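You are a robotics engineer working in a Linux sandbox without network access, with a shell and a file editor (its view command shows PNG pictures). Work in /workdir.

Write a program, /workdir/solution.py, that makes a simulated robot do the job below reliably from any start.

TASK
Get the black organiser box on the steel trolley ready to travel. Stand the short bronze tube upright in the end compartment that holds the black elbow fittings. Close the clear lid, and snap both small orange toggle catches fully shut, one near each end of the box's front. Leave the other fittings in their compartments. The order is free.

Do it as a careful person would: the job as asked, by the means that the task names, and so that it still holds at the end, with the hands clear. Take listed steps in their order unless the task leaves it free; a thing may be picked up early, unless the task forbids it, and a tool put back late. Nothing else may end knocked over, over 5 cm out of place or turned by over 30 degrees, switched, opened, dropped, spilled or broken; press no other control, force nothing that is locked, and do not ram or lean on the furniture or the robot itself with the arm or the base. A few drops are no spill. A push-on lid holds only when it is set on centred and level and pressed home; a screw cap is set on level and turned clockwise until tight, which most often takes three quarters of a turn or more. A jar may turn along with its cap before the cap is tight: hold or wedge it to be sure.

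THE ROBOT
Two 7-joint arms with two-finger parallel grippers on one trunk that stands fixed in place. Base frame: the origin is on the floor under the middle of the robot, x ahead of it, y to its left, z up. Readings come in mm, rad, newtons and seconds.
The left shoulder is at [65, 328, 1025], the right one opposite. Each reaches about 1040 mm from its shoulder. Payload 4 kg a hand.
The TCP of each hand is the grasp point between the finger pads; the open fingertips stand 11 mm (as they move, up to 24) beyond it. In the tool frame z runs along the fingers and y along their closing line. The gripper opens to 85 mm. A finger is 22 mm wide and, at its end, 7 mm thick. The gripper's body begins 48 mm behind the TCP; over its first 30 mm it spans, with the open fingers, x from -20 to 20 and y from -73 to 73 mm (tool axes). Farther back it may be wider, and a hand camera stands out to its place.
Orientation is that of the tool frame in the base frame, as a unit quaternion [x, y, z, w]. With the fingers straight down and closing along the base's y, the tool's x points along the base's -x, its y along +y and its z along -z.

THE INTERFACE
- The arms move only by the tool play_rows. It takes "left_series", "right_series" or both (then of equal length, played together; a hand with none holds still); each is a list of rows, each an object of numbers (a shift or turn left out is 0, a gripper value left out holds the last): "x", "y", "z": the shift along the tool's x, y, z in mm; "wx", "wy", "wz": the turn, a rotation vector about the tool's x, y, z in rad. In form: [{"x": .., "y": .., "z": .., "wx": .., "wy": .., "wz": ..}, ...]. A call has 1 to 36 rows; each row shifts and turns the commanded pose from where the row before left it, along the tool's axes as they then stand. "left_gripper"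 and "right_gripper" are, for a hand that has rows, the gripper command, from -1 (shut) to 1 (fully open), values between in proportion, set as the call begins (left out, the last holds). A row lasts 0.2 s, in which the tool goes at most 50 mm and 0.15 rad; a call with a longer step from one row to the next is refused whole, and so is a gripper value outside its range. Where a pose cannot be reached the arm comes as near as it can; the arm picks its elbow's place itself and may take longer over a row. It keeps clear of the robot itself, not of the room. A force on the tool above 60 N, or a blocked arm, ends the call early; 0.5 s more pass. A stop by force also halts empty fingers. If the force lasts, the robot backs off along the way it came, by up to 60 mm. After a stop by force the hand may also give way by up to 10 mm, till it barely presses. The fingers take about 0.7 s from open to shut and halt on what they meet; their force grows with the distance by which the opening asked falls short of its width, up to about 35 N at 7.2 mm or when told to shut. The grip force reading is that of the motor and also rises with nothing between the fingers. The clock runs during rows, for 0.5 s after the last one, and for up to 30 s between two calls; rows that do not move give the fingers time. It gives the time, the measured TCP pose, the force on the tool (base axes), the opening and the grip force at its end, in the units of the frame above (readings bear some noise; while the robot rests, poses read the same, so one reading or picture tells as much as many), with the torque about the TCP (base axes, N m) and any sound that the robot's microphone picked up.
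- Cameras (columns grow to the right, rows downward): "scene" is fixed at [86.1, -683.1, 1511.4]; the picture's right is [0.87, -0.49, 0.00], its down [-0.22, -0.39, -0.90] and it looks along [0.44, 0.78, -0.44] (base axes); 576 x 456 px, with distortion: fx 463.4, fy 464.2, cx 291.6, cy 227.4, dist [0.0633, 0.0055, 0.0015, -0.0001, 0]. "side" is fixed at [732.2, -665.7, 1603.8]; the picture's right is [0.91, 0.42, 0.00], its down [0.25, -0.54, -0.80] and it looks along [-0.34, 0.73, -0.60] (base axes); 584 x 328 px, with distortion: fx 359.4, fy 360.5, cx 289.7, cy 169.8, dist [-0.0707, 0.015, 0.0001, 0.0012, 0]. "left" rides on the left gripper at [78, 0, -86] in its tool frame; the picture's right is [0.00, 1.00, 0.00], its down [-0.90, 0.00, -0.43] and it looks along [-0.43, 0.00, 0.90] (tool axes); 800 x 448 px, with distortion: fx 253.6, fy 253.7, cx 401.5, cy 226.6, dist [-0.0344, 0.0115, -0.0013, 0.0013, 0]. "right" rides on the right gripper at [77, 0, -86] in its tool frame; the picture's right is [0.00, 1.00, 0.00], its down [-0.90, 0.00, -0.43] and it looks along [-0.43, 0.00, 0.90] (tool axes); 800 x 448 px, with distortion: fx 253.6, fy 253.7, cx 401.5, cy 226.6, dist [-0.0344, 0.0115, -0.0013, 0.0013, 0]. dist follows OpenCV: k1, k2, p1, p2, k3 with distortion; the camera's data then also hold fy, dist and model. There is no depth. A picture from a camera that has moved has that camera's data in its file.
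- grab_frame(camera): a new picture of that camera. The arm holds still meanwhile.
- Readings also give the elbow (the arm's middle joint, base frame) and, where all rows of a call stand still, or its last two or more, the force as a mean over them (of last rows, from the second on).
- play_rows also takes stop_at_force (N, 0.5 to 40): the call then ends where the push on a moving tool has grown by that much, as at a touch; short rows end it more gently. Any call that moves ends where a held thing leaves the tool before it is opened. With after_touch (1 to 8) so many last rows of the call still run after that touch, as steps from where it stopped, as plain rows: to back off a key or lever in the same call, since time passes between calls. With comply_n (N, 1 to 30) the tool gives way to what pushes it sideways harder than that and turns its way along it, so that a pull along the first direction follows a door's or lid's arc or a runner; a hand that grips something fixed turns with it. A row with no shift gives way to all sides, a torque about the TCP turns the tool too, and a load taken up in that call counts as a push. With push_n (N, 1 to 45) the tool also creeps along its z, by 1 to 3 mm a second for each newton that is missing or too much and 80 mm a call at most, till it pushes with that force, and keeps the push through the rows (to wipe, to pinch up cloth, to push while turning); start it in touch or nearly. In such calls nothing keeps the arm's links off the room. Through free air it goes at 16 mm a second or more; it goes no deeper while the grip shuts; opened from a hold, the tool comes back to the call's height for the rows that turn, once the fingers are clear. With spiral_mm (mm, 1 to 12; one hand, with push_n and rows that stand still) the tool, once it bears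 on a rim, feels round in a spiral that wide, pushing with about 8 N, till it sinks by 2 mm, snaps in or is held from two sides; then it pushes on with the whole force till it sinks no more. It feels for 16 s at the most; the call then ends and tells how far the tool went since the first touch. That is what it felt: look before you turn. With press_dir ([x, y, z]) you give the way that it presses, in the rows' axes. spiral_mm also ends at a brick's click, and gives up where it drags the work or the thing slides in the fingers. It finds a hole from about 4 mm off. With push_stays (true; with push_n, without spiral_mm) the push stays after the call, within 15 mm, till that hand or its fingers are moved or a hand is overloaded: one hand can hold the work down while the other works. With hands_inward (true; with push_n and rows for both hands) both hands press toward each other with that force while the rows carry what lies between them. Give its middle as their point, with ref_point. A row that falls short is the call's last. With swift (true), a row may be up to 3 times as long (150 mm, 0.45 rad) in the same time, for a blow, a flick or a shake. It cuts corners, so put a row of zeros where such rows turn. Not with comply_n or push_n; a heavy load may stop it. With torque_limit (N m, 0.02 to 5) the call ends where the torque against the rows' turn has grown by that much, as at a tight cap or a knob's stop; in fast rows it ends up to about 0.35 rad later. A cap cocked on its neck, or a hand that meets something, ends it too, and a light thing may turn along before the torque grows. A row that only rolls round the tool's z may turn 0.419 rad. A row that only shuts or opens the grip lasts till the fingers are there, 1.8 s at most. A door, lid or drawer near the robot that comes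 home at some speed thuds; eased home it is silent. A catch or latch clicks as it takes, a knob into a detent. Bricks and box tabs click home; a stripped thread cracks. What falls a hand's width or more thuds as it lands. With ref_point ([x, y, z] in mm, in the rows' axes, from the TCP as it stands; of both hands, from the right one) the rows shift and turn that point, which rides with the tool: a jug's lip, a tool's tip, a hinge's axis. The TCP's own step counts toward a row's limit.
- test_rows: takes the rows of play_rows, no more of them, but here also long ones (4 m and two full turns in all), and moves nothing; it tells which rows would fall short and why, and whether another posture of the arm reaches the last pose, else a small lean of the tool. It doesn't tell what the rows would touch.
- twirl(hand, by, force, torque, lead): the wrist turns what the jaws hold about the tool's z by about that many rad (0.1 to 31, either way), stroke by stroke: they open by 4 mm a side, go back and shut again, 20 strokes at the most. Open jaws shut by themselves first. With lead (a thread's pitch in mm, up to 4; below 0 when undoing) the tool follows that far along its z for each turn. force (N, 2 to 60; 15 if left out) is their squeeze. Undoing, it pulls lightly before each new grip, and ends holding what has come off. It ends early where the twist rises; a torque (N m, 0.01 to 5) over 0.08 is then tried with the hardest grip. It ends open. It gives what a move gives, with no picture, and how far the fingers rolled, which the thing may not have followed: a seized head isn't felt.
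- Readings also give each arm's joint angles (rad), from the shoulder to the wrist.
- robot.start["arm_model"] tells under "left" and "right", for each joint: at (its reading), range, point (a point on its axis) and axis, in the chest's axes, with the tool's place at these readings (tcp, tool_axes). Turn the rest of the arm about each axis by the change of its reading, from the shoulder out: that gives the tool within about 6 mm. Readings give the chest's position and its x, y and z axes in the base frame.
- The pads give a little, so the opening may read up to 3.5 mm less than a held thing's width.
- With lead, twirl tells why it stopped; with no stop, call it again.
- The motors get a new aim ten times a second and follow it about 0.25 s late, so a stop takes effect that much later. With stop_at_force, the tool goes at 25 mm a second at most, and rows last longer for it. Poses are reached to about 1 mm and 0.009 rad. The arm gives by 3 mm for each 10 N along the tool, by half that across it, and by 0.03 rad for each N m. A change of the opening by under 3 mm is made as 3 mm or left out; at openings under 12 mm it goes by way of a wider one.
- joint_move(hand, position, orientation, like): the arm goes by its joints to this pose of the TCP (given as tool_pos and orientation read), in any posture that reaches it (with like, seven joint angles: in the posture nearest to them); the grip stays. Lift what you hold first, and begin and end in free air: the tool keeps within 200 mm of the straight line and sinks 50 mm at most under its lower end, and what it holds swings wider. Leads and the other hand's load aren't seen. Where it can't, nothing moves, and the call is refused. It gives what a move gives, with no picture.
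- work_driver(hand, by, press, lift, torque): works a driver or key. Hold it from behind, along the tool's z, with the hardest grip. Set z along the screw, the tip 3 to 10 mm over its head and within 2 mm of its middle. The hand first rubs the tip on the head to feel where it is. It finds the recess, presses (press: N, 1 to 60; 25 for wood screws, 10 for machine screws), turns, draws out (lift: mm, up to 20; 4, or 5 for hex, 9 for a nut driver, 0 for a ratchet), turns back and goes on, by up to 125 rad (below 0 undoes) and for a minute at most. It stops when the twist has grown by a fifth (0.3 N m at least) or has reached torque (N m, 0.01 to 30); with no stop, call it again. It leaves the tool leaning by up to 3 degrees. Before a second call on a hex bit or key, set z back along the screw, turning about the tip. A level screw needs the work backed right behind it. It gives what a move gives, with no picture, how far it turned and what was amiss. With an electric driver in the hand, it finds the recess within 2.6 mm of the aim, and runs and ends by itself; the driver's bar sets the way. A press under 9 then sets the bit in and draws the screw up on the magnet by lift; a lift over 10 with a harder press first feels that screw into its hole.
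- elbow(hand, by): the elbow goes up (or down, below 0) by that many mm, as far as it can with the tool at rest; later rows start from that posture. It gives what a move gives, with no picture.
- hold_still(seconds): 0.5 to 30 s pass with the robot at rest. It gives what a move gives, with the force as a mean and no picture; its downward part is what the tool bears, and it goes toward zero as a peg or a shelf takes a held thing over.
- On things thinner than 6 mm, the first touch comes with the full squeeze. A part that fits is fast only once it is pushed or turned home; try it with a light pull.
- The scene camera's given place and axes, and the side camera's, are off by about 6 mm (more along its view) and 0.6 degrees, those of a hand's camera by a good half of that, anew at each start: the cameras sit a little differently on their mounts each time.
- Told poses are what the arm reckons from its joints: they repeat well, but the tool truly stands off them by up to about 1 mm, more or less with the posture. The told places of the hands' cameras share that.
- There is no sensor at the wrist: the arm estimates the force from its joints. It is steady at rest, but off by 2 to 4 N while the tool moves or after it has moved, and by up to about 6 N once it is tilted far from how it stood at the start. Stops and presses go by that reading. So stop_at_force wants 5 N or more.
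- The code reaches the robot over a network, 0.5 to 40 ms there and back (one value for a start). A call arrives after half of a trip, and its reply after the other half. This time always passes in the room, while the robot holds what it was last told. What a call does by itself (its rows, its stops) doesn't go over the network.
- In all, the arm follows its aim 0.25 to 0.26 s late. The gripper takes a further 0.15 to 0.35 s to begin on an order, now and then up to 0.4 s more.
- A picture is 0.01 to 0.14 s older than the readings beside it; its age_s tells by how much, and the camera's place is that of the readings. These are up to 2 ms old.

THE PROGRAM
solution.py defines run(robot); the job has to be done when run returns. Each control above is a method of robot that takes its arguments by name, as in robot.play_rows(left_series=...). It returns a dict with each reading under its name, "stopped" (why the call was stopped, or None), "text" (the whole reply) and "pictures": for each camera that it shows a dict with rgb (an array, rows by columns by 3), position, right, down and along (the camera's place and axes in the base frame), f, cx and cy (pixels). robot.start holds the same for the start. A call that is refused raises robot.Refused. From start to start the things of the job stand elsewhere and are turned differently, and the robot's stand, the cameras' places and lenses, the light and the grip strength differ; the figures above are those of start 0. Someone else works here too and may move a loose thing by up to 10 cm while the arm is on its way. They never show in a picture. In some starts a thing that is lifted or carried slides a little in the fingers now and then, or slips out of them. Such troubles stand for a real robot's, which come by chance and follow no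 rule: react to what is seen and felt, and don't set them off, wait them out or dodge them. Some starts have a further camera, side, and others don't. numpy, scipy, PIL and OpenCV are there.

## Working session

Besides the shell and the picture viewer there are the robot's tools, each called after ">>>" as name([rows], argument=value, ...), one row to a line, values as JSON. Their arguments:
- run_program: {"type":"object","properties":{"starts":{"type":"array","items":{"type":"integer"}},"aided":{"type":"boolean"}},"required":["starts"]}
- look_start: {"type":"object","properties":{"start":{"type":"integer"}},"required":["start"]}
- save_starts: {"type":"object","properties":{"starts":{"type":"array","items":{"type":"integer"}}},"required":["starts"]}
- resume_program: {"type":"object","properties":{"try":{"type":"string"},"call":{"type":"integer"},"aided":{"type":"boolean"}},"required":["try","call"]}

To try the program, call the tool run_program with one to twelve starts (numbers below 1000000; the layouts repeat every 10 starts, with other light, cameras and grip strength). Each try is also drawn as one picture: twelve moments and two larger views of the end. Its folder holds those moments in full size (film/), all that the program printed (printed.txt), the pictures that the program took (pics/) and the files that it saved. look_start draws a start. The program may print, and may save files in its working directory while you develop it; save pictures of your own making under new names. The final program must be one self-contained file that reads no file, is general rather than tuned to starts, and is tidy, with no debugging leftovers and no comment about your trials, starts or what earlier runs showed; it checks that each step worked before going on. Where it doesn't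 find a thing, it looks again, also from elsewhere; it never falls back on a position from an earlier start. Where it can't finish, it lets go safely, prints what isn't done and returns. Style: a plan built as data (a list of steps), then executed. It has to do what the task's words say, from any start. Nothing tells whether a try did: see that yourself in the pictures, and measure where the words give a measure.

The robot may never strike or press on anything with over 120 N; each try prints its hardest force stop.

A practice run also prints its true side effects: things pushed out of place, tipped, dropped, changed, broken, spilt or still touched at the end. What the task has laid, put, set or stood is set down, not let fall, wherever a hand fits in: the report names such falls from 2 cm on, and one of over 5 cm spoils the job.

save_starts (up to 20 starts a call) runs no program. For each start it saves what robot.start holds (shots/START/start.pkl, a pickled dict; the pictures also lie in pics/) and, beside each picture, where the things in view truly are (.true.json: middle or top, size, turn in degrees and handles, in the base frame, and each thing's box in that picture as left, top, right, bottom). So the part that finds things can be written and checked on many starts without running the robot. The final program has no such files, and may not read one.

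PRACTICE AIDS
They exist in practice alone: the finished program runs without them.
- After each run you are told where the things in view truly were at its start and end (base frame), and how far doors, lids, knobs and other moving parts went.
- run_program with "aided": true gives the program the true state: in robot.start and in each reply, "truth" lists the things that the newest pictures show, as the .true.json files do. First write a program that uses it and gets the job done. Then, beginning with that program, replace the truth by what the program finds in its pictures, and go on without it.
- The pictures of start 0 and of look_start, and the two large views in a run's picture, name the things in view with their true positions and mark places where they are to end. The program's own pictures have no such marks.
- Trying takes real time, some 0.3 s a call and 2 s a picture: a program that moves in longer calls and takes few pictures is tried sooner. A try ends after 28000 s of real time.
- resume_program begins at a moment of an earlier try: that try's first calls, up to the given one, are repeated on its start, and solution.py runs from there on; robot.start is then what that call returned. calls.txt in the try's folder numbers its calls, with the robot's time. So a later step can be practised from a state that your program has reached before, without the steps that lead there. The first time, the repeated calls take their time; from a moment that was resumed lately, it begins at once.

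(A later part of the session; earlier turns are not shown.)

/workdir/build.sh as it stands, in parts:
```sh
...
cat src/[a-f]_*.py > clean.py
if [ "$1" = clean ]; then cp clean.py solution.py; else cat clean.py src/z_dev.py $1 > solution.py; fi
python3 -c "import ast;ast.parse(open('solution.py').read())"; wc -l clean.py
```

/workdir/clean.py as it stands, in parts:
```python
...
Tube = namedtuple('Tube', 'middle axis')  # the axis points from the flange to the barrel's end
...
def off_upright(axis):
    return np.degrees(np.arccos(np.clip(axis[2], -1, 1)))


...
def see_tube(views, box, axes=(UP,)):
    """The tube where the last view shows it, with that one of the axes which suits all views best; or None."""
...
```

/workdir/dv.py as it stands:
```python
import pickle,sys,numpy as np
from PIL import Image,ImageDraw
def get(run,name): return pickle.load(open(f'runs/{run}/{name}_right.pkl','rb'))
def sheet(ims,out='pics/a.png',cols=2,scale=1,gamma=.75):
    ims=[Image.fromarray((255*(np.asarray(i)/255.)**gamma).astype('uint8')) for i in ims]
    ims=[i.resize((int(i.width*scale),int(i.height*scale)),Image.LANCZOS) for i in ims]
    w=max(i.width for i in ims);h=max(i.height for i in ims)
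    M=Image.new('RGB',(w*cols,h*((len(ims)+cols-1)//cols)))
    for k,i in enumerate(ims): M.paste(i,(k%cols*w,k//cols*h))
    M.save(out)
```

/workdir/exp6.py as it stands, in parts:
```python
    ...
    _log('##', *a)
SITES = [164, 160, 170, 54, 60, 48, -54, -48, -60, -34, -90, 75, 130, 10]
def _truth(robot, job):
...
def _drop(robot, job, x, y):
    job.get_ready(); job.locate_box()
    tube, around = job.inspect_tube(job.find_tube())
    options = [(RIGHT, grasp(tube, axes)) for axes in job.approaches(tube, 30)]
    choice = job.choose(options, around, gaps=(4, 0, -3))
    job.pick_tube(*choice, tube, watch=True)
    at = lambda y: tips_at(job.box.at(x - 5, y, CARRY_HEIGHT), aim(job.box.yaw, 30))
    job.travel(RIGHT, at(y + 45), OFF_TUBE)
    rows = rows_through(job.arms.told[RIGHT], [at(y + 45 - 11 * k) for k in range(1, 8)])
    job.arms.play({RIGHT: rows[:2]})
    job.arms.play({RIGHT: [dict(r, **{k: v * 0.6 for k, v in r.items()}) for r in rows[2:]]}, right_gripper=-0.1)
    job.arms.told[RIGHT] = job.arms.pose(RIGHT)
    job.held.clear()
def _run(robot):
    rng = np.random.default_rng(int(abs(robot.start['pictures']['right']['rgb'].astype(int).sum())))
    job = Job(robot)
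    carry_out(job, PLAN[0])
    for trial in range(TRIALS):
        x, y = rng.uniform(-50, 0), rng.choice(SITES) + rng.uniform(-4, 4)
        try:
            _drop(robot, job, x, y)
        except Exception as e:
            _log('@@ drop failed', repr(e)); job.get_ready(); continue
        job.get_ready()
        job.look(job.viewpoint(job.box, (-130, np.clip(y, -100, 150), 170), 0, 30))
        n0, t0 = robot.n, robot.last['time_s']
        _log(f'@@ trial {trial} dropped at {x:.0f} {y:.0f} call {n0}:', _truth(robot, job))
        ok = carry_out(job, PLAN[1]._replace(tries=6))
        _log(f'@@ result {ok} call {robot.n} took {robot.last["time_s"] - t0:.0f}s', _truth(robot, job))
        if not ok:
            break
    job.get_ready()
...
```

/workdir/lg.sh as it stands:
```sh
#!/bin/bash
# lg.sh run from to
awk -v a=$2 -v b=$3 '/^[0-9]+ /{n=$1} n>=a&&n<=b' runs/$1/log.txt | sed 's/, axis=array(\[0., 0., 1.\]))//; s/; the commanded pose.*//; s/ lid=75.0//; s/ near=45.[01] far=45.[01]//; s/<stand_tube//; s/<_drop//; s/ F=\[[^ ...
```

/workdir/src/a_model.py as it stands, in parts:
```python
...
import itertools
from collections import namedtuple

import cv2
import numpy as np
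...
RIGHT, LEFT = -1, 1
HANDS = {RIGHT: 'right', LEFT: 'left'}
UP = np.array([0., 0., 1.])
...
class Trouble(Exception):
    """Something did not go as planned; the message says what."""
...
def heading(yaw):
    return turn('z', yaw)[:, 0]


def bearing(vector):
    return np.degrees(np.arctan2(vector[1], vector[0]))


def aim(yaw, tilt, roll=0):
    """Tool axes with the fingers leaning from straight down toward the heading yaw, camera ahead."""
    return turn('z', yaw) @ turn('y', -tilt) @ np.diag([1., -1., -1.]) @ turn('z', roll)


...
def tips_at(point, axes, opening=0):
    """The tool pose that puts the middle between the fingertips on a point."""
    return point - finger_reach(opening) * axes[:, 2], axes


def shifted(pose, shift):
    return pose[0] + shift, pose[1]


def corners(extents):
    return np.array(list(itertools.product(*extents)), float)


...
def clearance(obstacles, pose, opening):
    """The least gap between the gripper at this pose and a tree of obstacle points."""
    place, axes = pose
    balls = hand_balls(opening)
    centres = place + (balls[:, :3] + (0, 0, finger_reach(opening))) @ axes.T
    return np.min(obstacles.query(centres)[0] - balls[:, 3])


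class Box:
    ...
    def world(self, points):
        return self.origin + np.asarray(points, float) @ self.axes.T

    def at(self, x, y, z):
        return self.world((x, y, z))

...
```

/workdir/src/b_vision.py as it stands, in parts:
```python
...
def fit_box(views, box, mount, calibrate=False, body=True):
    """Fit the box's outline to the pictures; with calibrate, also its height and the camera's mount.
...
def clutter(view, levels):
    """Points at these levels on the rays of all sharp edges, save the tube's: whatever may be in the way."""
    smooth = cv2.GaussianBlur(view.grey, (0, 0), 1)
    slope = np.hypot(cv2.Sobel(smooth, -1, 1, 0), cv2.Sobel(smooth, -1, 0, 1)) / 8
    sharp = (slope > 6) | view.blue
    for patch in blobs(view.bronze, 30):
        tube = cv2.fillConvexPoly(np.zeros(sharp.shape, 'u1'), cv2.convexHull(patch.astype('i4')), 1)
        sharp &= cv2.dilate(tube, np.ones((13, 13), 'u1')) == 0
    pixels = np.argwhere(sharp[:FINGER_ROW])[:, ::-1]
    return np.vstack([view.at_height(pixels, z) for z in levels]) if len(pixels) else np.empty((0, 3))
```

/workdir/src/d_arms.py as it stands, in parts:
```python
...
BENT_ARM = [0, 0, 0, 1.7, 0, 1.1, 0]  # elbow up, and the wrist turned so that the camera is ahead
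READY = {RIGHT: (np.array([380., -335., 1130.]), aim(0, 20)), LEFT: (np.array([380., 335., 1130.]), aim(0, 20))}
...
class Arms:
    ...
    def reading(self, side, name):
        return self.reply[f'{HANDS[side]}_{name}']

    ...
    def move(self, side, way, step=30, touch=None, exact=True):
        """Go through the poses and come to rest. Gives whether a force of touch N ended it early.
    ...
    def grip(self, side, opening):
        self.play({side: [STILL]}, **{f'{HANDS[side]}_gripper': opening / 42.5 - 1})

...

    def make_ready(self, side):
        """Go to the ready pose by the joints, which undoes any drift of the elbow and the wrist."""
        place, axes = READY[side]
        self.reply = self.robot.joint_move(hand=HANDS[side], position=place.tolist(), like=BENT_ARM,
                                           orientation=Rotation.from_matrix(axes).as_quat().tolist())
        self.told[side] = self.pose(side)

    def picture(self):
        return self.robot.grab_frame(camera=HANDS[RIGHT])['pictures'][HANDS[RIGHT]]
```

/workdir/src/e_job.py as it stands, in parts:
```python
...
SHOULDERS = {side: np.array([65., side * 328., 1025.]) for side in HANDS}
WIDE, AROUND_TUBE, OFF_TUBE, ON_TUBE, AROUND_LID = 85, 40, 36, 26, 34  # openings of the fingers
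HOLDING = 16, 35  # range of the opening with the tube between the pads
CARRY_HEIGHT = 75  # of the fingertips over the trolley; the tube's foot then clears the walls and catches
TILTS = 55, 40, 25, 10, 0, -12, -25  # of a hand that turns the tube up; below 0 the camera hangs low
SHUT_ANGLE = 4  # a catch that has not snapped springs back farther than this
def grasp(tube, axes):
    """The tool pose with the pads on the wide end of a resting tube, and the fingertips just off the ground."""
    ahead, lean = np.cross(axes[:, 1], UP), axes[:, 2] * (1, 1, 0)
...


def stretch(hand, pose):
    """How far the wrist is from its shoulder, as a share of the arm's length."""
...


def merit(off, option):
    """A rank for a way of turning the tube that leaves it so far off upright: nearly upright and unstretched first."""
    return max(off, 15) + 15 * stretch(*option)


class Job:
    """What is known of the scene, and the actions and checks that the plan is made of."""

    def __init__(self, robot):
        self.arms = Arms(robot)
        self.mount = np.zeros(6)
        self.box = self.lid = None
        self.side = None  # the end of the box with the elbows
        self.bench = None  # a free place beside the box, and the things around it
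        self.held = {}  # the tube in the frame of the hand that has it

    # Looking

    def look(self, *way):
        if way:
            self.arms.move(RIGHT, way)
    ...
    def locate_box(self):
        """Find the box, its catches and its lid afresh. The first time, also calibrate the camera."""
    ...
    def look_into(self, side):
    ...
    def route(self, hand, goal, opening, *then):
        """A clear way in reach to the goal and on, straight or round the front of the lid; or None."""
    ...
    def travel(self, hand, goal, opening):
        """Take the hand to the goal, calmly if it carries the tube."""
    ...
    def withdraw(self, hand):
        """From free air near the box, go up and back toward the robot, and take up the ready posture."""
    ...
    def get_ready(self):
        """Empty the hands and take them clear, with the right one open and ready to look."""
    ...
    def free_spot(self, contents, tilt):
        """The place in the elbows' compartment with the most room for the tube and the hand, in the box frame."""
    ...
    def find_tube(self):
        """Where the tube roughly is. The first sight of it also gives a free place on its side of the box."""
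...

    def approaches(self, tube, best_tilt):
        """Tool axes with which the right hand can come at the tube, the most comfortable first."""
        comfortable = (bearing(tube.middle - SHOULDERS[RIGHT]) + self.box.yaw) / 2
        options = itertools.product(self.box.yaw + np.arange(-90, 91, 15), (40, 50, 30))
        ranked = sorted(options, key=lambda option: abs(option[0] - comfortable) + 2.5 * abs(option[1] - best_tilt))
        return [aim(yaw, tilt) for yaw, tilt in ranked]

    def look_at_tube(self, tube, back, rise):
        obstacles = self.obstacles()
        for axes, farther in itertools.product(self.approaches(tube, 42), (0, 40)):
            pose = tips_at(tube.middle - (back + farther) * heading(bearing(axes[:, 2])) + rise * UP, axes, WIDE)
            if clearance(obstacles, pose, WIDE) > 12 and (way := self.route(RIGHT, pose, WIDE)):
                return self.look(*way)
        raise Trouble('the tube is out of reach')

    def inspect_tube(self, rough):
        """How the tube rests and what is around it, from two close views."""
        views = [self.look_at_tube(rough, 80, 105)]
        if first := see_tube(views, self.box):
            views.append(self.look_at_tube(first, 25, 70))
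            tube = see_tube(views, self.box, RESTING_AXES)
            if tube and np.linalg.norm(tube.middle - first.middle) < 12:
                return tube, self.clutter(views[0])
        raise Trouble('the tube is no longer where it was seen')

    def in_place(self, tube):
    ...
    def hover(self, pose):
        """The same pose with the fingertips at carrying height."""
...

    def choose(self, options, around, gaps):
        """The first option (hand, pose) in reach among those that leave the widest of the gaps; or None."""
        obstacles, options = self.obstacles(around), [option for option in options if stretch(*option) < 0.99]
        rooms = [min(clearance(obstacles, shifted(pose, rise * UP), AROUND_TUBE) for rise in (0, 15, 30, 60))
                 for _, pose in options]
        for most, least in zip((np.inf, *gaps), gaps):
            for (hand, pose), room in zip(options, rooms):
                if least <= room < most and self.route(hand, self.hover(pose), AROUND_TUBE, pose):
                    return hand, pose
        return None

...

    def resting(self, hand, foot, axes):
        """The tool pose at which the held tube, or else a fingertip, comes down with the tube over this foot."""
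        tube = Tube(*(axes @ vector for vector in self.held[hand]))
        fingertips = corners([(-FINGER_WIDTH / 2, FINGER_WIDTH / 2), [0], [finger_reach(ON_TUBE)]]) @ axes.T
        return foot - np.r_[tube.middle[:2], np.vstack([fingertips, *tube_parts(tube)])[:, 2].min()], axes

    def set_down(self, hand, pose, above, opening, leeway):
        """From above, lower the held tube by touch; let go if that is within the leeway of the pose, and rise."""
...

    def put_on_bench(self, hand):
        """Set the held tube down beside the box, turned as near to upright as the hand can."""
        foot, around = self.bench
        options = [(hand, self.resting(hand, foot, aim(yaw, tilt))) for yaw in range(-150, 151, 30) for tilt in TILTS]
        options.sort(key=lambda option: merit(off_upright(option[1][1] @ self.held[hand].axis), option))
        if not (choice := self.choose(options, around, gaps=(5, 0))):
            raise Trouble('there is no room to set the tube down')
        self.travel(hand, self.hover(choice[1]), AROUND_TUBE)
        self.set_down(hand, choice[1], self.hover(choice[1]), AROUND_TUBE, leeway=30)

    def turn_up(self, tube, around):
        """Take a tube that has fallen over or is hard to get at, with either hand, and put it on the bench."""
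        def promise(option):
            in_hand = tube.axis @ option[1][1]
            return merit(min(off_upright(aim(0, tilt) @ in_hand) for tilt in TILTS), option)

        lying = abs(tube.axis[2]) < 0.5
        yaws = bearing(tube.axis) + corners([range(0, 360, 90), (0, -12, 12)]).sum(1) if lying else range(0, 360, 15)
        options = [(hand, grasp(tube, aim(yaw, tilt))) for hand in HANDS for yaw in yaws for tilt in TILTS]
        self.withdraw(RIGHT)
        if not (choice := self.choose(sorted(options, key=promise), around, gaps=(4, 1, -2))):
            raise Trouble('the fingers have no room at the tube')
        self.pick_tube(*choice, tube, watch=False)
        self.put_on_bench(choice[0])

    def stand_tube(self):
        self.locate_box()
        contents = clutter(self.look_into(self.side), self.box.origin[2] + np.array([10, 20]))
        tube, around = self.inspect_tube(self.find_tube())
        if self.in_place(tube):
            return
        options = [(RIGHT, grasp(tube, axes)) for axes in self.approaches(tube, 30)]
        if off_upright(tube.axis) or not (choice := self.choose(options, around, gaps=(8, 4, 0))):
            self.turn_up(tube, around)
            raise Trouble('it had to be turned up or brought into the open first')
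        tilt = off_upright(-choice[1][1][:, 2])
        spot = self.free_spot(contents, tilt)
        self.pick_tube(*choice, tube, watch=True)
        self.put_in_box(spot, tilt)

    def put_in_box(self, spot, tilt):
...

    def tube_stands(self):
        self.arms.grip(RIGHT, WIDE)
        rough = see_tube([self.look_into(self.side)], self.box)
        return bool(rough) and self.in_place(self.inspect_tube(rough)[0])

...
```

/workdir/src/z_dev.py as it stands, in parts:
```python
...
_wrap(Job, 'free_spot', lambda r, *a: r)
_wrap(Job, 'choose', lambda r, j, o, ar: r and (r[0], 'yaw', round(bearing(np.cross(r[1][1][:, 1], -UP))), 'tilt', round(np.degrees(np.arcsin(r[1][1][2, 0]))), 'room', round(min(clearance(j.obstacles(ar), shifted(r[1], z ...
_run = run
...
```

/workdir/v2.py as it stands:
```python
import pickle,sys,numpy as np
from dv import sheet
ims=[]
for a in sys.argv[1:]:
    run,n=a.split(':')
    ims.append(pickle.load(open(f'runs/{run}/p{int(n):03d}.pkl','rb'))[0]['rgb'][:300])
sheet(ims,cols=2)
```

View /workdir/pics/a.png

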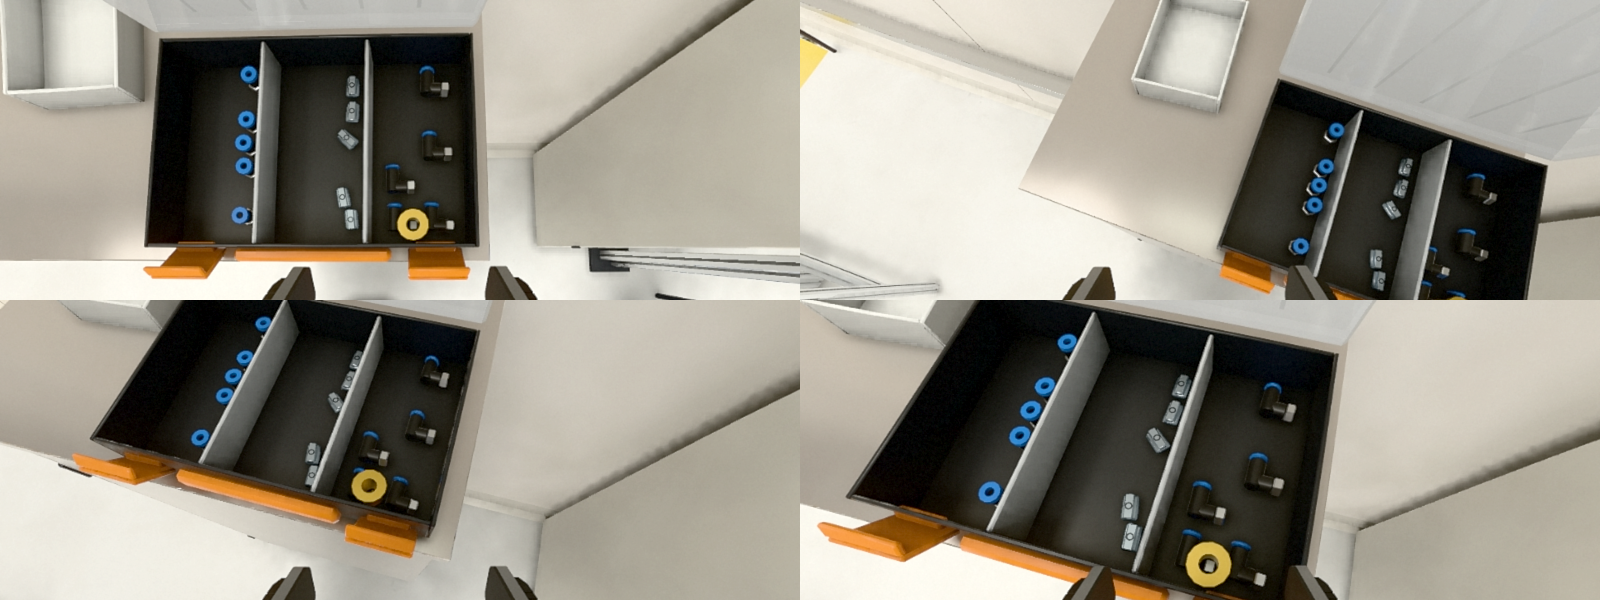

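```bash
cd /workdir && cp -r src src_v2 && python3 - <<'EOF'
p='src/e_job.py'; s=open(p).read()
def cut(a,b,new):
    global s
    i=s.index(a); j=s.index(b,i); s=s[:i]+new+s[j:]
cut("def merit(off, option):","class Job:","")
s=s.replace('''        self.held = {}  # the tube in the frame of the hand that has it
''','''        self.held = {}  # the tube in the frame of the hand that has it
        self.failed = []  # tool axes with which the fingers did not get hold of the tube
''')
cut("    def approaches(self, tube, best_tilt):","    def inspect_tube(",'''    def look_at_tube(self, tube, back, rise):
        """Look down on the tube from the most comfortable side that is clear and in reach."""
        obstacles, best_yaw = self.obstacles(), (bearing(tube.middle - SHOULDERS[RIGHT]) + self.box.yaw) / 2
        sides = sorted(itertools.product(self.box.yaw + YAWS, (40, 50, 30)),
                       key=lambda side: abs(side[0] - best_yaw) + 2.5 * abs(side[1] - 42))
        for (yaw, tilt), farther in itertools.product(sides, (0, 40)):
            pose = tips_at(tube.middle - (back + farther) * heading(yaw) + rise * UP, aim(yaw, tilt), WIDE)
            if clearance(obstacles, pose, WIDE) > 12 and (way := self.route(RIGHT, pose, WIDE)):
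                return self.look(*way)
        raise Trouble('the tube is out of reach')

''')
s=s.replace("np.linalg.norm(tube.middle - first.middle) < 12","np.linalg.norm(tube.middle - first.middle) < 16")
cut("    def choose(self, options, around, gaps):","    def resting(",'''    def choose(self, options, around, least_room):
        """The hand and pose of the best option (cost, hand, pose) in reach, or None.

        A tight fit, an awkward posture and the likeness to a grip that has failed add to the cost.
        """
        obstacles, ranked = self.obstacles(around), []
        for cost, hand, pose in options:
            room = min(clearance(obstacles, shifted(pose, rise * UP), AROUND_TUBE) for rise in (0, 15, 30, 60))
            cost += 10 * max(6 - room, 0) + 40 * sum(angle_between(axes, pose[1]) < 18 for axes in self.failed)
            cost += 50 * abs(stretch(hand, pose) - 0.72) + 0.1 * angle_between(self.arms.told[hand][1], pose[1])
            if room > least_room and stretch(hand, pose) < 0.99:
                ranked.append((cost, hand, pose))
        for _, hand, pose in sorted(ranked, key=lambda option: option[0]):
            if self.route(hand, self.hover(pose), AROUND_TUBE, pose):
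                return hand, pose
        return None

    def follow(self, pose, tube, leeway):
        """Look once more at the tube before the right hand. Gives the pose and the tube, set right if need be."""
        seen = see_tube([self.look()], self.box)
        if seen is None or np.linalg.norm(seen.middle - tube.middle) > leeway:
            raise Trouble('the tube has been moved')
        return shifted(pose, seen.middle - tube.middle), seen

    def pick_tube(self, hand, pose, tube, watch):
        """Come down on the tube as far as the fingers get, take it and lift it. With watch, look on the way."""
        self.arms.grip(hand, AROUND_TUBE)
        self.travel(hand, self.hover(pose), AROUND_TUBE)
        try:
            if self.arms.move(hand, [shifted(pose, 30 * UP)], step=4, touch=10):
                self.failed.append(pose[1])
                raise Trouble('the fingers met something on their way to the tube')
            if watch:
                pose, tube = self.follow(pose, tube, leeway=10)
            if self.arms.move(hand, [shifted(pose, 26 * UP), pose], step=4, touch=9):
                pose = shifted(pose, (self.arms.pose(hand)[0] - pose[0] + 2) * UP)
            if watch:
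                pose, tube = self.follow(pose, tube, leeway=5)
            self.arms.move(hand, [pose])
            self.arms.grip(hand, 0)
            if not HOLDING[0] < self.arms.reading(hand, 'opening') < HOLDING[1]:
                self.arms.grip(hand, AROUND_TUBE)
                self.failed.append(pose[1])
                raise Trouble('the fingers missed the tube')
            self.held[hand] = Tube((tube.middle - pose[0]) @ pose[1], tube.axis @ pose[1])
        finally:
            self.arms.move(hand, [self.hover(pose)], step=15)

''')
cut("    def put_on_bench(self, hand):","    def tube_stands(",'''    def put_on_bench(self, hand):
        """Set the held tube down beside the box, turned as near to upright as the hand can."""
        foot, around = self.bench
        options = [(2 * lopsidedness(aim(yaw, tilt) @ self.held[hand].axis), hand, self.resting(hand, foot, aim(yaw, tilt)))
                   for yaw in range(-150, 151, 30) for tilt in TILTS]
        if not (choice := self.choose(options, around, least_room=0)):
            raise Trouble('there is no room to set the tube down')
        self.travel(hand, self.hover(choice[1]), AROUND_TUBE)
        self.set_down(hand, choice[1], self.hover(choice[1]), AROUND_TUBE, leeway=30)

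    def turn_up(self, tube, around):
        """Take a tube that has fallen over or is hard to get at, with either hand, and put it on the bench."""
        def prospect(axes):
            return min(lopsidedness(aim(0, tilt) @ (tube.axis @ axes)) for tilt in TILTS)

        lying = abs(tube.axis[2]) < 0.5
        yaws = bearing(tube.axis) + corners([range(0, 360, 90), (0, -12, 12)]).sum(1) if lying else range(0, 360, 15)
        grips = [aim(yaw, tilt) for yaw in yaws for tilt in TILTS]
        options = [(prospect(axes), hand, grasp(tube, axes)) for axes in grips for hand in HANDS]
        self.withdraw(RIGHT)
        if not (choice := self.choose(options, around, least_room=-3.5)):
            raise Trouble('the fingers have no room at the tube')
        self.pick_tube(*choice, tube, watch=False)
        self.put_on_bench(choice[0])

    def stand_tube(self):
        self.locate_box()
        contents = clutter(self.look_into(self.side), self.box.origin[2] + np.array([10, 20]))
        tube, around = self.inspect_tube(self.find_tube())
        if self.in_place(tube):
            return
        options = [(tilt, RIGHT, grasp(tube, aim(yaw, tilt))) for yaw in self.box.yaw + YAWS for tilt in (30, 40, 50)]
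        if off_upright(tube.axis) or not (choice := self.choose(options, around, least_room=0)):
            self.turn_up(tube, around)
            raise Trouble('it had to be turned up or brought into the open first')
        tilt = off_upright(-choice[1][1][:, 2])
        spot = self.free_spot(contents, tilt)
        self.pick_tube(*choice, tube, watch=True)
        self.put_in_box(spot, tilt)

    def put_in_box(self, spot, tilt):
        """Bring the tube before its spot, make sure that the box still stands where it stood, and set it in."""
        def above():
            return tips_at(self.box.at(spot[0] - 25, spot[1], CARRY_HEIGHT), aim(self.box.yaw, tilt))

        self.travel(RIGHT, above(), OFF_TUBE)
        box, _, support = fit_box([self.look()], self.box, self.mount)
        if support < 0.6 or np.linalg.norm(box.origin - self.box.origin) > 6:
            self.locate_box()
            self.travel(RIGHT, above(), OFF_TUBE)
        pose = self.resting(RIGHT, self.box.world(spot), aim(self.box.yaw, tilt))
        self.set_down(RIGHT, pose, above(), OFF_TUBE, leeway=12)

''')
s=s.replace('''class Job:
''','''def lopsidedness(axis):
    """How far off upright a tube with this axis is; a little does not count, as it settles when let go."""
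    return max(off_upright(axis), 15)


class Job:
''')
s=s.replace('''TILTS = 55,''','''YAWS = np.arange(-90, 91, 15)  # from which the right hand may come at the tube, against the box's own
TILTS = 55,''')
open(p,'w').write(s)

p='src/a_model.py'; s=open(p).read()
s=s.replace('''def aim(yaw, tilt, roll=0):''','''def angle_between(axes, other):
    return np.degrees(Rotation.from_matrix(axes.T @ other).magnitude())


def aim(yaw, tilt, roll=0):''')
s=s.replace("from collections import namedtuple\n","from collections import namedtuple\nfrom contextlib import suppress\n")
open(p,'w').write(s)

p='src/b_vision.py'; s=open(p).read()
s=s.replace("np.ones((13, 13), 'u1')","np.ones((21, 21), 'u1')")
open(p,'w').write(s)

p='src/d_arms.py'; s=open(p).read()
cut("    def make_ready(self, side):","    def picture(",'''    def make_ready(self, side):
        """Go to the ready pose by the joints, if a way is found; that undoes any drift of the elbow and the wrist."""
        place, orientation = READY[side][0].tolist(), Rotation.from_matrix(READY[side][1]).as_quat().tolist()
        for _ in range(6):
            with suppress(self.robot.Refused):
                self.reply = self.robot.joint_move(hand=HANDS[side], position=place, orientation=orientation, like=BENT_ARM)
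                break
        self.told[side] = self.pose(side)

''')
open(p,'w').write(s)

p='exp6.py'; s=open(p).read()
s=s.replace("options = [(RIGHT, grasp(tube, axes)) for axes in job.approaches(tube, 30)]","options = [(tilt, RIGHT, grasp(tube, aim(yaw, tilt))) for yaw in job.box.yaw + YAWS for tilt in (30, 40)]")
s=s.replace("gaps=(4, 0, -3)","least_room=-3")
s=s.replace("x, y = rng.uniform(-50, 0), rng.choice(SITES) + rng.uniform(-4, 4)","x, y = rng.uniform(-25, 15), rng.choice(SITES) + rng.uniform(-4, 4)")
s=s.replace("SITES = [164, 160, 170, 54, 60, 48, -54, -48, -60, -34, -90, 75, 130, 10]","SITES = [156, 160, 54, 60, 48, -54, -48, -60, -34, 75, 85]")
s=s.replace("    job.get_ready()\nTRIALS","    job.get_ready()\n    job.look((np.array([300., -480., 1130.]), aim(-70, 0)))\nTRIALS")
open(p,'w').write(s)
p='src/z_dev.py'; s=open(p).read()
s=s.replace("round(min(clearance(j.obstacles(ar), shifted(r[1], z * UP), AROUND_TUBE) for z in (0, 15, 30, 60)), 1), 'strain', round(stretch(*r), 2))","round(float(min(clearance(j.obstacles(ar), shifted(r[1], z * UP), AROUND_TUBE) for z in (0, 15, 30, 60))), 1), 'strain', round(float(stretch(*r)), 2))")
open(p,'w').write(s)
EOF
./build.sh exp6.py; python3 -c "import solution"; rm -f log.txt; awk 'length>120{print FILENAME": "FNR": "length}' src/[a-f]*.py
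```

```text
1001 clean.py
src/b_vision.py: 111: 126
src/d_arms.py: 97: 124
src/e_job.py: 283: 124
```

>>> run_program(starts=[21,25,27,29], aided=true)

```text
start 21: the program ran to its end; ended at 1123 s after 782 calls; force stops 0; side effects: fitting s1 tipped; fitting s1 was pushed out of place; picture: runs/015_start21/film.png
truly, at the start (base frame, mm): bronze bush middle [541.0, 224.0, 931.0], turned 135.0 degrees; organiser box front compartment top [561.0, -100.0, 924.0], turned -6.0 degrees; organiser box lid middle [662.0, -1.0, 1076.0], turned to 75.0 degrees (shut 0.0, open 100.0); near organiser catch middle [433.0, -101.0, 957.0], turned to 45.0 degrees (shut 0.0, open 70.0); far organiser catch middle [461.0, 147.0, 957.0], turned to 45.0 degrees (shut 0.0, open 70.0); six millimetre elbow fitting middle [481.0, -111.0, 932.0], turned -10.0 degrees; six millimetre push-in fitting middle [505.0, 93.0, 938.0], turned -5.0 degrees; six millimetre elbow fitting middle [560.0, -120.0, 932.0], turned -7.0 degrees; six millimetre elbow fitting middle [485.0, -72.0, 932.0], turned -6.0 degrees; six millimetre elbow fitting middle [526.0, -76.0, 932.0], turned -5.0 degrees; six millimetre push-in fitting middle [556.0, 86.0, 938.0], turned -6.0 degrees; six millimetre push-in fitting middle [581.0, 85.0, 938.0], turned -8.0 degrees; six millimetre elbow fitting middle [636.0, -129.0, 932.0], turned -8.0 degrees; six millimetre push-in fitting middle [607.0, 80.0, 938.0], turned -8.0 degrees; slot nut middle [495.0, -17.0, 928.0], turned -11.0 degrees; slot nut middle [525.0, -19.0, 928.0], turned -2.0 degrees
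truly, at the end (base frame, mm): bronze bush middle [600.0, -92.0, 935.0], turned -132.0 degrees; organiser box front compartment top [561.0, -100.0, 924.0], turned -6.0 degrees; organiser box lid middle [671.0, -2.0, 1078.0], turned to 79.6 degrees (shut 0.0, open 100.0); near organiser catch middle [433.0, -101.0, 957.0], turned to 45.2 degrees (shut 0.0, open 70.0); far organiser catch middle [461.0, 147.0, 957.0], turned to 45.2 degrees (shut 0.0, open 70.0)
truly, parts that move: organiser box lid turns from 0 (shut) to 100 (open) degrees: 75 at the start, 74.9 to 79.7 on the way, 79.6 at the end; near organiser catch turns from 0 (shut) to 70 (open) degrees: 45 at the start, 45 to 45.2 on the way, 45.2 at the end; far organiser catch turns from 0 (shut) to 70 (open) degrees: 45 at the start, 45 to 45.2 on the way, 45.2 at the end

start 25: the program ran to its end; ended at 429 s after 298 calls; force stops 0; side effects: none; picture: runs/015_start25/film.png
truly, at the start (base frame, mm): bronze bush middle [546.0, 217.0, 931.0], turned -17.0 degrees; organiser box front compartment top [663.0, -238.0, 924.0], turned 5.0 degrees; organiser box lid middle [742.0, -120.0, 1076.0], turned to 75.0 degrees (shut 0.0, open 100.0); near organiser catch middle [538.0, -264.0, 957.0], turned to 45.0 degrees (shut 0.0, open 70.0); far organiser catch middle [516.0, -15.0, 957.0], turned to 45.0 degrees (shut 0.0, open 70.0); six millimetre elbow fitting middle [586.0, -264.0, 932.0], turned 1.0 degrees; six millimetre elbow fitting middle [583.0, -225.0, 932.0], turned 6.0 degrees; slot nut middle [582.0, -169.0, 928.0], turned 0.0 degrees; six millimetre elbow fitting middle [623.0, -220.0, 932.0], turned 6.0 degrees; slot nut middle [611.0, -165.0, 928.0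], turned 10.0 degrees; six millimetre elbow fitting middle [665.0, -257.0, 932.0], turned 5.0 degrees; slot nut middle [641.0, -162.0, 928.0], turned 5.0 degrees; six millimetre push-in fitting middle [570.0, -59.0, 938.0], turned 7.0 degrees; organiser box middle [646.0, -129.0, 942.0], turned 5.0 degrees; six millimetre push-in fitting middle [621.0, -56.0, 938.0], turned 6.0 degrees; slot nut middle [700.0, -158.0, 928.0], turned 2.0 degrees
truly, at the end (base frame, mm): bronze bush middle [625.0, 122.0, 931.0], turned 134.0 degrees; organiser box front compartment top [662.0, -237.0, 924.0], turned 6.0 degrees; organiser box lid middle [739.0, -119.0, 1076.0], turned to 75.0 degrees (shut 0.0, open 100.0); near organiser catch middle [537.0, -265.0, 957.0], turned to 45.1 degrees (shut 0.0, open 70.0); far organiser catch middle [512.0, -16.0, 957.0], turned to 45.1 degrees (shut 0.0, open 70.0); six millimetre elbow fitting middle [585.0, -264.0, 932.0], turned 2.0 degrees; six millimetre elbow fitting middle [582.0, -225.0, 932.0], turned 6.0 degrees
truly, parts that move: organiser box lid turns from 0 (shut) to 100 (open) degrees: 75 at the start, 75 to 75 on the way, 75 at the end; near organiser catch turns from 0 (shut) to 70 (open) degrees: 45 at the start, 45 to 45.1 on the way, 45.1 at the end; far organiser catch turns from 0 (shut) to 70 (open) degrees: 45 at the start, 45 to 45.1 on the way, 45.1 at the end

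start 27: the program ran to its end; ended at 369 s after 264 calls; force stops 0; side effects: fitting s1 tipped; fitting s2 tipped; picture: runs/015_start27/film.png
truly, at the start (base frame, mm): bronze bush middle [514.0, 197.0, 931.0], turned -162.0 degrees; organiser box front compartment top [643.0, -242.0, 924.0], turned -1.0 degrees; organiser box lid middle [734.0, -134.0, 1076.0], turned to 75.0 degrees (shut 0.0, open 100.0); near organiser catch middle [516.0, -255.0, 957.0], turned to 45.0 degrees (shut 0.0, open 70.0); far organiser catch middle [520.0, -5.0, 957.0], turned to 45.0 degrees (shut 0.0, open 70.0); six millimetre elbow fitting middle [564.0, -260.0, 932.0], turned -5.0 degrees; six millimetre elbow fitting middle [565.0, -221.0, 932.0], turned -1.0 degrees; six millimetre elbow fitting middle [606.0, -221.0, 932.0], turned 0.0 degrees; slot nut middle [570.0, -165.0, 928.0], turned -6.0 degrees; six millimetre elbow fitting middle [643.0, -261.0, 932.0], turned -1.0 degrees; slot nut middle [599.0, -164.0, 928.0], turned 3.0 degrees; slot nut middle [630.0, -165.0, 928.0], turned -1.0 degrees; organiser box middle [638.0, -132.0, 942.0], turned -1.0 degrees; six millimetre push-in fitting middle [570.0, -55.0, 938.0], turned 1.0 degrees; six millimetre elbow fitting middle [720.0, -264.0, 932.0], turned -3.0 degrees; slot nut middle [689.0, -167.0, 928.0], turned -4.0 degrees
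truly, at the end (base frame, mm): bronze bush middle [688.0, -204.0, 935.0], turned 114.0 degrees; organiser box front compartment top [643.0, -242.0, 924.0], turned -1.0 degrees; organiser box lid middle [733.0, -133.0, 1076.0], turned to 74.9 degrees (shut 0.0, open 100.0); near organiser catch middle [516.0, -255.0, 957.0], turned to 45.1 degrees (shut 0.0, open 70.0); far organiser catch middle [519.0, -5.0, 957.0], turned to 45.1 degrees (shut 0.0, open 70.0); six millimetre elbow fitting middle [564.0, -260.0, 932.0], turned -5.0 degrees; six millimetre elbow fitting middle [565.0, -221.0, 932.0], turned 0.0 degrees; six millimetre elbow fitting middle [605.0, -221.0, 932.0], turned 0.0 degrees
truly, parts that move: organiser box lid turns from 0 (shut) to 100 (open) degrees: 75 at the start, 74.9 to 75 on the way, 74.9 at the end; near organiser catch turns from 0 (shut) to 70 (open) degrees: 45 at the start, 45 to 45.1 on the way, 45.1 at the end; far organiser catch turns from 0 (shut) to 70 (open) degrees: 45 at the start, 45 to 45.1 on the way, 45.1 at the end

start 29: the program ran to its end; ended at 378 s after 267 calls; force stops 0; side effects: count bush tipped; picture: runs/015_start29/film.png
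truly, at the start (base frame, mm): bronze bush middle [654.0, 116.0, 931.0], turned 108.0 degrees; organiser box front compartment top [600.0, -265.0, 924.0], turned -6.0 degrees; organiser box lid middle [700.0, -165.0, 1076.0], turned to 75.0 degrees (shut 0.0, open 100.0); near organiser catch middle [472.0, -268.0, 957.0], turned to 45.0 degrees (shut 0.0, open 70.0); far organiser catch middle [497.0, -19.0, 957.0], turned to 45.0 degrees (shut 0.0, open 70.0); six millimetre elbow fitting middle [520.0, -277.0, 932.0], turned -10.0 degrees; six millimetre elbow fitting middle [524.0, -238.0, 932.0], turned -5.0 degrees; six millimetre elbow fitting middle [564.0, -241.0, 932.0], turned -5.0 degrees; slot nut middle [533.0, -182.0, 928.0], turned -11.0 degrees; six millimetre elbow fitting middle [599.0, -285.0, 932.0], turned -6.0 degrees; slot nut middle [563.0, -184.0, 928.0], turned -1.0 degrees; slot nut middle [593.0, -187.0, 928.0], turned -6.0 degrees; organiser box middle [604.0, -155.0, 942.0], turned -6.0 degrees; six millimetre elbow fitting middle [675.0, -294.0, 932.0], turned -8.0 degrees; six millimetre push-in fitting middle [542.0, -73.0, 938.0], turned -4.0 degrees; slot nut middle [652.0, -194.0, 928.0], turned -9.0 degrees
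truly, at the end (base frame, mm): bronze bush middle [594.0, -65.0, 935.0], turned -118.0 degrees; organiser box front compartment top [600.0, -266.0, 924.0], turned -6.0 degrees; organiser box lid middle [699.0, -165.0, 1076.0], turned to 74.9 degrees (shut 0.0, open 100.0); near organiser catch middle [472.0, -268.0, 957.0], turned to 45.1 degrees (shut 0.0, open 70.0); far organiser catch middle [497.0, -19.0, 957.0], turned to 45.1 degrees (shut 0.0, open 70.0); six millimetre elbow fitting middle [520.0, -277.0, 932.0], turned -10.0 degrees; six millimetre elbow fitting middle [524.0, -238.0, 932.0], turned -5.0 degrees; six millimetre elbow fitting middle [564.0, -242.0, 932.0], turned -5.0 degrees; six millimetre elbow fitting middle [598.0, -285.0, 932.0], turned -6.0 degrees; slot nut middle [533.0, -183.0, 928.0], turned -11.0 degrees; slot nut middle [563.0, -185.0, 928.0], turned -1.0 degrees
truly, parts that move: organiser box lid turns from 0 (shut) to 100 (open) degrees: 75 at the start, 74.9 to 75 on the way, 74.9 at the end; near organiser catch turns from 0 (shut) to 70 (open) degrees: 45 at the start, 45 to 45.1 on the way, 45.1 at the end; far organiser catch turns from 0 (shut) to 70 (open) degrees: 45 at the start, 45 to 45.1 on the way, 45.1 at the end
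```

```bash
cd /workdir; for r in runs/015_*; do echo $r; grep -h "^@@\|^##\|> choose\|Error" $r/log.txt | sed 's/np.float64//g; s/stand the tube in it: //; s/; the commanded.*//' | tr -d "'," | cut -c1-150; done
```

```text
runs/015_start21
   > choose (-1 yaw 84 tilt 30 room 8.6 strain 0.86)
@@ trial 0 dropped at 3 86 call 59: [tube [-53.7  84.3  14.6] tilt 180]
   > choose (1 yaw 60 tilt -25 room -1.6 strain 0.8)
## the fingers missed the tube
   > choose (1 yaw -105 tilt 55 room -1.0 strain 0.74)
## the fingers missed the tube
   > choose (-1 yaw -75 tilt -25 room -1.7 strain 0.84)
   > choose (-1 yaw 0 tilt 55 room 9.5 strain 0.86)
## it had to be turned up or brought into the open first
   > choose (1 yaw 0 tilt -25 room 25.3 strain 0.91)
   > choose (1 yaw -60 tilt 55 room 11.8 strain 0.57)
## it had to be turned up or brought into the open first
   > choose (-1 yaw 39 tilt 30 room 23.3 strain 0.88)
@@ result True call 249 took 281s [tube [ 42.1 -99.4  14.6] tilt 0]
   > choose (-1 yaw 24 tilt 40 room 4.7 strain 0.57)
@@ trial 1 dropped at 7 58 call 294: [tube [-6.6 79.3 43.6] tilt 0]
   > choose None
   > choose (1 yaw 45 tilt 0 room -1.0 strain 0.83)
   > choose (1 yaw 30 tilt 10 room 47.1 strain 0.72)
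## it had to be turned up or brought into the open first
   > choose (-1 yaw 39 tilt 30 room 21.0 strain 0.88)
@@ result True call 376 took 107s [tube [  38.2 -100.7   14.6] tilt 0]
   > choose (-1 yaw 9 tilt 40 room 5.3 strain 0.58)
@@ trial 2 dropped at 6 83 call 421: [tube [-71.3  91.4  14.6] tilt 100]
   > choose (-1 yaw -62 tilt -25 room 0.9 strain 0.87)
   > choose (-1 yaw 0 tilt 55 room 9.5 strain 0.87)
## it had to be turned up or brought into the open first
   > choose (-1 yaw 39 tilt 30 room 18.1 strain 0.87)
## stopped in row 8 (right hand): the held thing left the tool
   > choose (-1 yaw -90 tilt -25 room 12.8 strain 0.82)
   > choose (-1 yaw 0 tilt 55 room 9.8 strain 0.87)
## it had to be turned up or brought into the open first
   > choose (1 yaw 90 tilt -25 room 37.6 strain 0.75)
## stopped in row 6 (left hand): the held thing left the tool
   > choose (1 yaw 78 tilt 55 room 9.6 strain 0.78)
   > choose (1 yaw 90 tilt -25 room 33.7 strain 0.75)
## it had to be turned up or brought into the open first
   > choose (-1 yaw 39 tilt 30 room 25.6 strain 0.88)
@@ result True call 654 took 348s [tube [ 40.1 -97.6  14.6] tilt 0]
   > choose (-1 yaw 24 tilt 40 room 5.6 strain 0.57)
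@@ trial 3 dropped at -2 -47 call 699: [tube [-13.5 -31.   22.6] tilt 0]
   > choose (-1 yaw -81 tilt 30 room 0.1 strain 0.94)
## the tube has been moved
   > choose (-1 yaw -66 tilt 30 room 0.0 strain 0.89)
@@ result True call 772 took 94s [tube [ 37.2 -97.7  14.6] tilt 0]
runs/015_start25
@@ drop failed Trouble(the tube is no longer where it was seen)
   > choose (-1 yaw 35 tilt 30 room 48.5 strain 0.84)
@@ trial 1 dropped at -7 89 call 85: [tube [-78.7  91.8  16.3] tilt 180]
   > choose (1 yaw 60 tilt -25 room 2.6 strain 0.9)
## the fingers missed the tube
   > choose (1 yaw 45 tilt -12 room 3.0 strain 0.92)
## stopped in row 5 (left hand): the held thing left the tool
   > choose (-1 yaw -122 tilt -12 room 1.7 strain 0.78)
## stopped in row 6 (right hand): the held thing left the tool
   > choose (1 yaw 168 tilt -12 room 3.7 strain 0.84)
   > choose (1 yaw -90 tilt 55 room 6.1 strain 0.77)
## stopped in row 36 (left hand): the held thing left the tool
   > choose (1 yaw 78 tilt 0 room 5.5 strain 0.69)
   > choose (1 yaw -90 tilt 55 room 6.2 strain 0.77)
## stopped in row 12 (left hand): the held thing left the tool
   > choose (1 yaw -10 tilt -25 room 47.0 strain 0.89)
   > choose (1 yaw -90 tilt 55 room 6.2 strain 0.77)
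## it had to be turned up or brought into the open first
@@ result False call 290 took 290s [tube [-89.2 305.7  12.3] tilt 100]
runs/015_start27
   > choose (-1 yaw 29 tilt 30 room 7.5 strain 0.78)
@@ trial 0 dropped at -7 51 call 59: [tube [-73.1 110.9  15.8] tilt 100]
   > choose (1 yaw 78 tilt -25 room 1.5 strain 0.84)
   > choose (1 yaw -60 tilt 55 room 20.3 strain 0.6)
## it had to be turned up or brought into the open first
   > choose (-1 yaw 29 tilt 30 room 22.9 strain 0.8)
@@ result True call 141 took 119s [tube [  42.2 -102.6   15.8] tilt 0]
   > choose (-1 yaw -16 tilt 40 room 1.5 strain 0.65)
@@ drop failed Trouble(the tube has been moved)
   > choose (-1 yaw 44 tilt 40 room -2.2 strain 0.68)
@@ drop failed Trouble(the fingers missed the tube)
   > choose (-1 yaw 44 tilt 40 room -1.5 strain 0.68)
@@ drop failed Trouble(the fingers missed the tube)
runs/015_start29
   > choose (-1 yaw 9 tilt 40 room 2.6 strain 0.8)
@@ trial 0 dropped at -3 76 call 59: [tube [-26.2  87.7  16.3] tilt 100]
   > choose (1 yaw 130 tilt -25 room -2.5 strain 0.78)
## the fingers missed the tube
   > choose (-1 yaw -50 tilt 55 room -2.8 strain 0.81)
## the fingers missed the tube
   > choose (-1 yaw -38 tilt 25 room -2.5 strain 0.8)
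## the fingers missed the tube
   > choose (1 yaw -62 tilt 25 room -2.5 strain 0.8)
## the fingers missed the tube
   > choose (-1 yaw -28 tilt 55 room -2.4 strain 0.68)
## the fingers missed the tube
   > choose (-1 yaw -50 tilt 55 room -2.3 strain 0.81)
## the fingers missed the tube
@@ result False call 257 took 268s [tube [-25.9  89.2  16.3] tilt 100]
```

```bash
cd /workdir; ./lg.sh 015_start29 66 135 130 | grep "pick_tube\|see_tube\|choose\|##\|PIC look_at" | grep -v "TEST" | sed 's/ j=.*//' | head -48
```

```text
   > see_tube [598.7 -69.7 933.7] polar 0 dir 0
70 PIC look_at_tube<inspect_tube bush=([594, -66, 935], -119, 100)
   > see_tube [597.4 -64.5 933.7] polar 0 dir 0
73 PIC look_at_tube<inspect_tube bush=([594, -66, 935], -119, 100)
   > see_tube [593.9 -64.6 933.7] polar 100 dir 130
   > choose (1, 'yaw', 130, 'tilt', -25, 'room', -2.5, 'strain', 0.78)
78 t=111.4 grip<pick_tube<turn_up l [301, 480.8, 1129.9] Fz=-0.1 o=40
80 t=116.8 travel<pick_tube<turn_up l [599.4, -68.5, 1018.4] Fz=0.7 o=40
81 t=119.5 pick_tube<turn_up l [597, -67.8, 982.9] Fz=1.4 o=40
82 t=120.9 pick_tube<turn_up l [598.4, -68.1, 978.8] Fz=3.2 o=40
83 t=122.1 pick_tube<turn_up l [596.6, -69.7, 980.9] Fz=1.4 o=40
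84 t=123.4 grip<pick_tube<turn_up l [596.7, -69.7, 980.8] Fz=1.5 o=0
85 t=124.8 grip<pick_tube<turn_up l [596.7, -69.7, 980.8] Fz=1.5 o=40
86 t=126.3 pick_tube<turn_up l [597.2, -68.3, 1015.8] Fz=0.8 o=40
## stand the tube in it: the fingers missed the tube
   > see_tube [598.9 -69.7 933.7] polar 0 dir 0
103 PIC look_at_tube<inspect_tube bush=([594, -66, 935], -119, 100)
   > see_tube [597.6 -64.4 933.7] polar 0 dir 0
106 PIC look_at_tube<inspect_tube bush=([594, -66, 935], -119, 100)
   > see_tube [594.  -64.5 933.7] polar 100 dir 130
   > choose (-1, 'yaw', -50, 'tilt', 55, 'room', -2.8, 'strain', 0.81)
111 t=158.8 grip<pick_tube<turn_up r [380.2, -334.7, 1129.9] Fz=-2.4 o=39.6
113 t=162.8 travel<pick_tube<turn_up r [595.3, -66, 1007.8] Fz=-2.6 o=39.6
114 t=165.3 pick_tube<turn_up r [594.6, -64.8, 979.7] Fz=0.2 o=39.6
115 t=167 pick_tube<turn_up r [593.9, -64.5, 974.5] Fz=0 o=39.6
116 t=168.1 pick_tube<turn_up r [594, -64.3, 976.6] Fz=-0.8 o=39.6
117 t=169.5 grip<pick_tube<turn_up r [594, -64.3, 976.6] Fz=-0.8 o=0
118 t=170.8 grip<pick_tube<turn_up r [594, -64.3, 976.6] Fz=-0.8 o=40
119 t=172.3 pick_tube<turn_up r [594.7, -65.1, 1007] Fz=-2.9 o=40
## stand the tube in it: the fingers missed the tube
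   > see_tube [598.9 -69.6 933.7] polar 0 dir 0
```

```bash
cd /workdir && python3 v2.py $(./lg.sh 015_start29 66 80 | grep "PIC look_at" | awk '{print "015_start29:"$1}' | head -2) $(./lg.sh 015_start21 66 80 | grep "PIC look_at" | awk '{print "015_start21:"$1}' | head -2)
```

```text
(no output)
```

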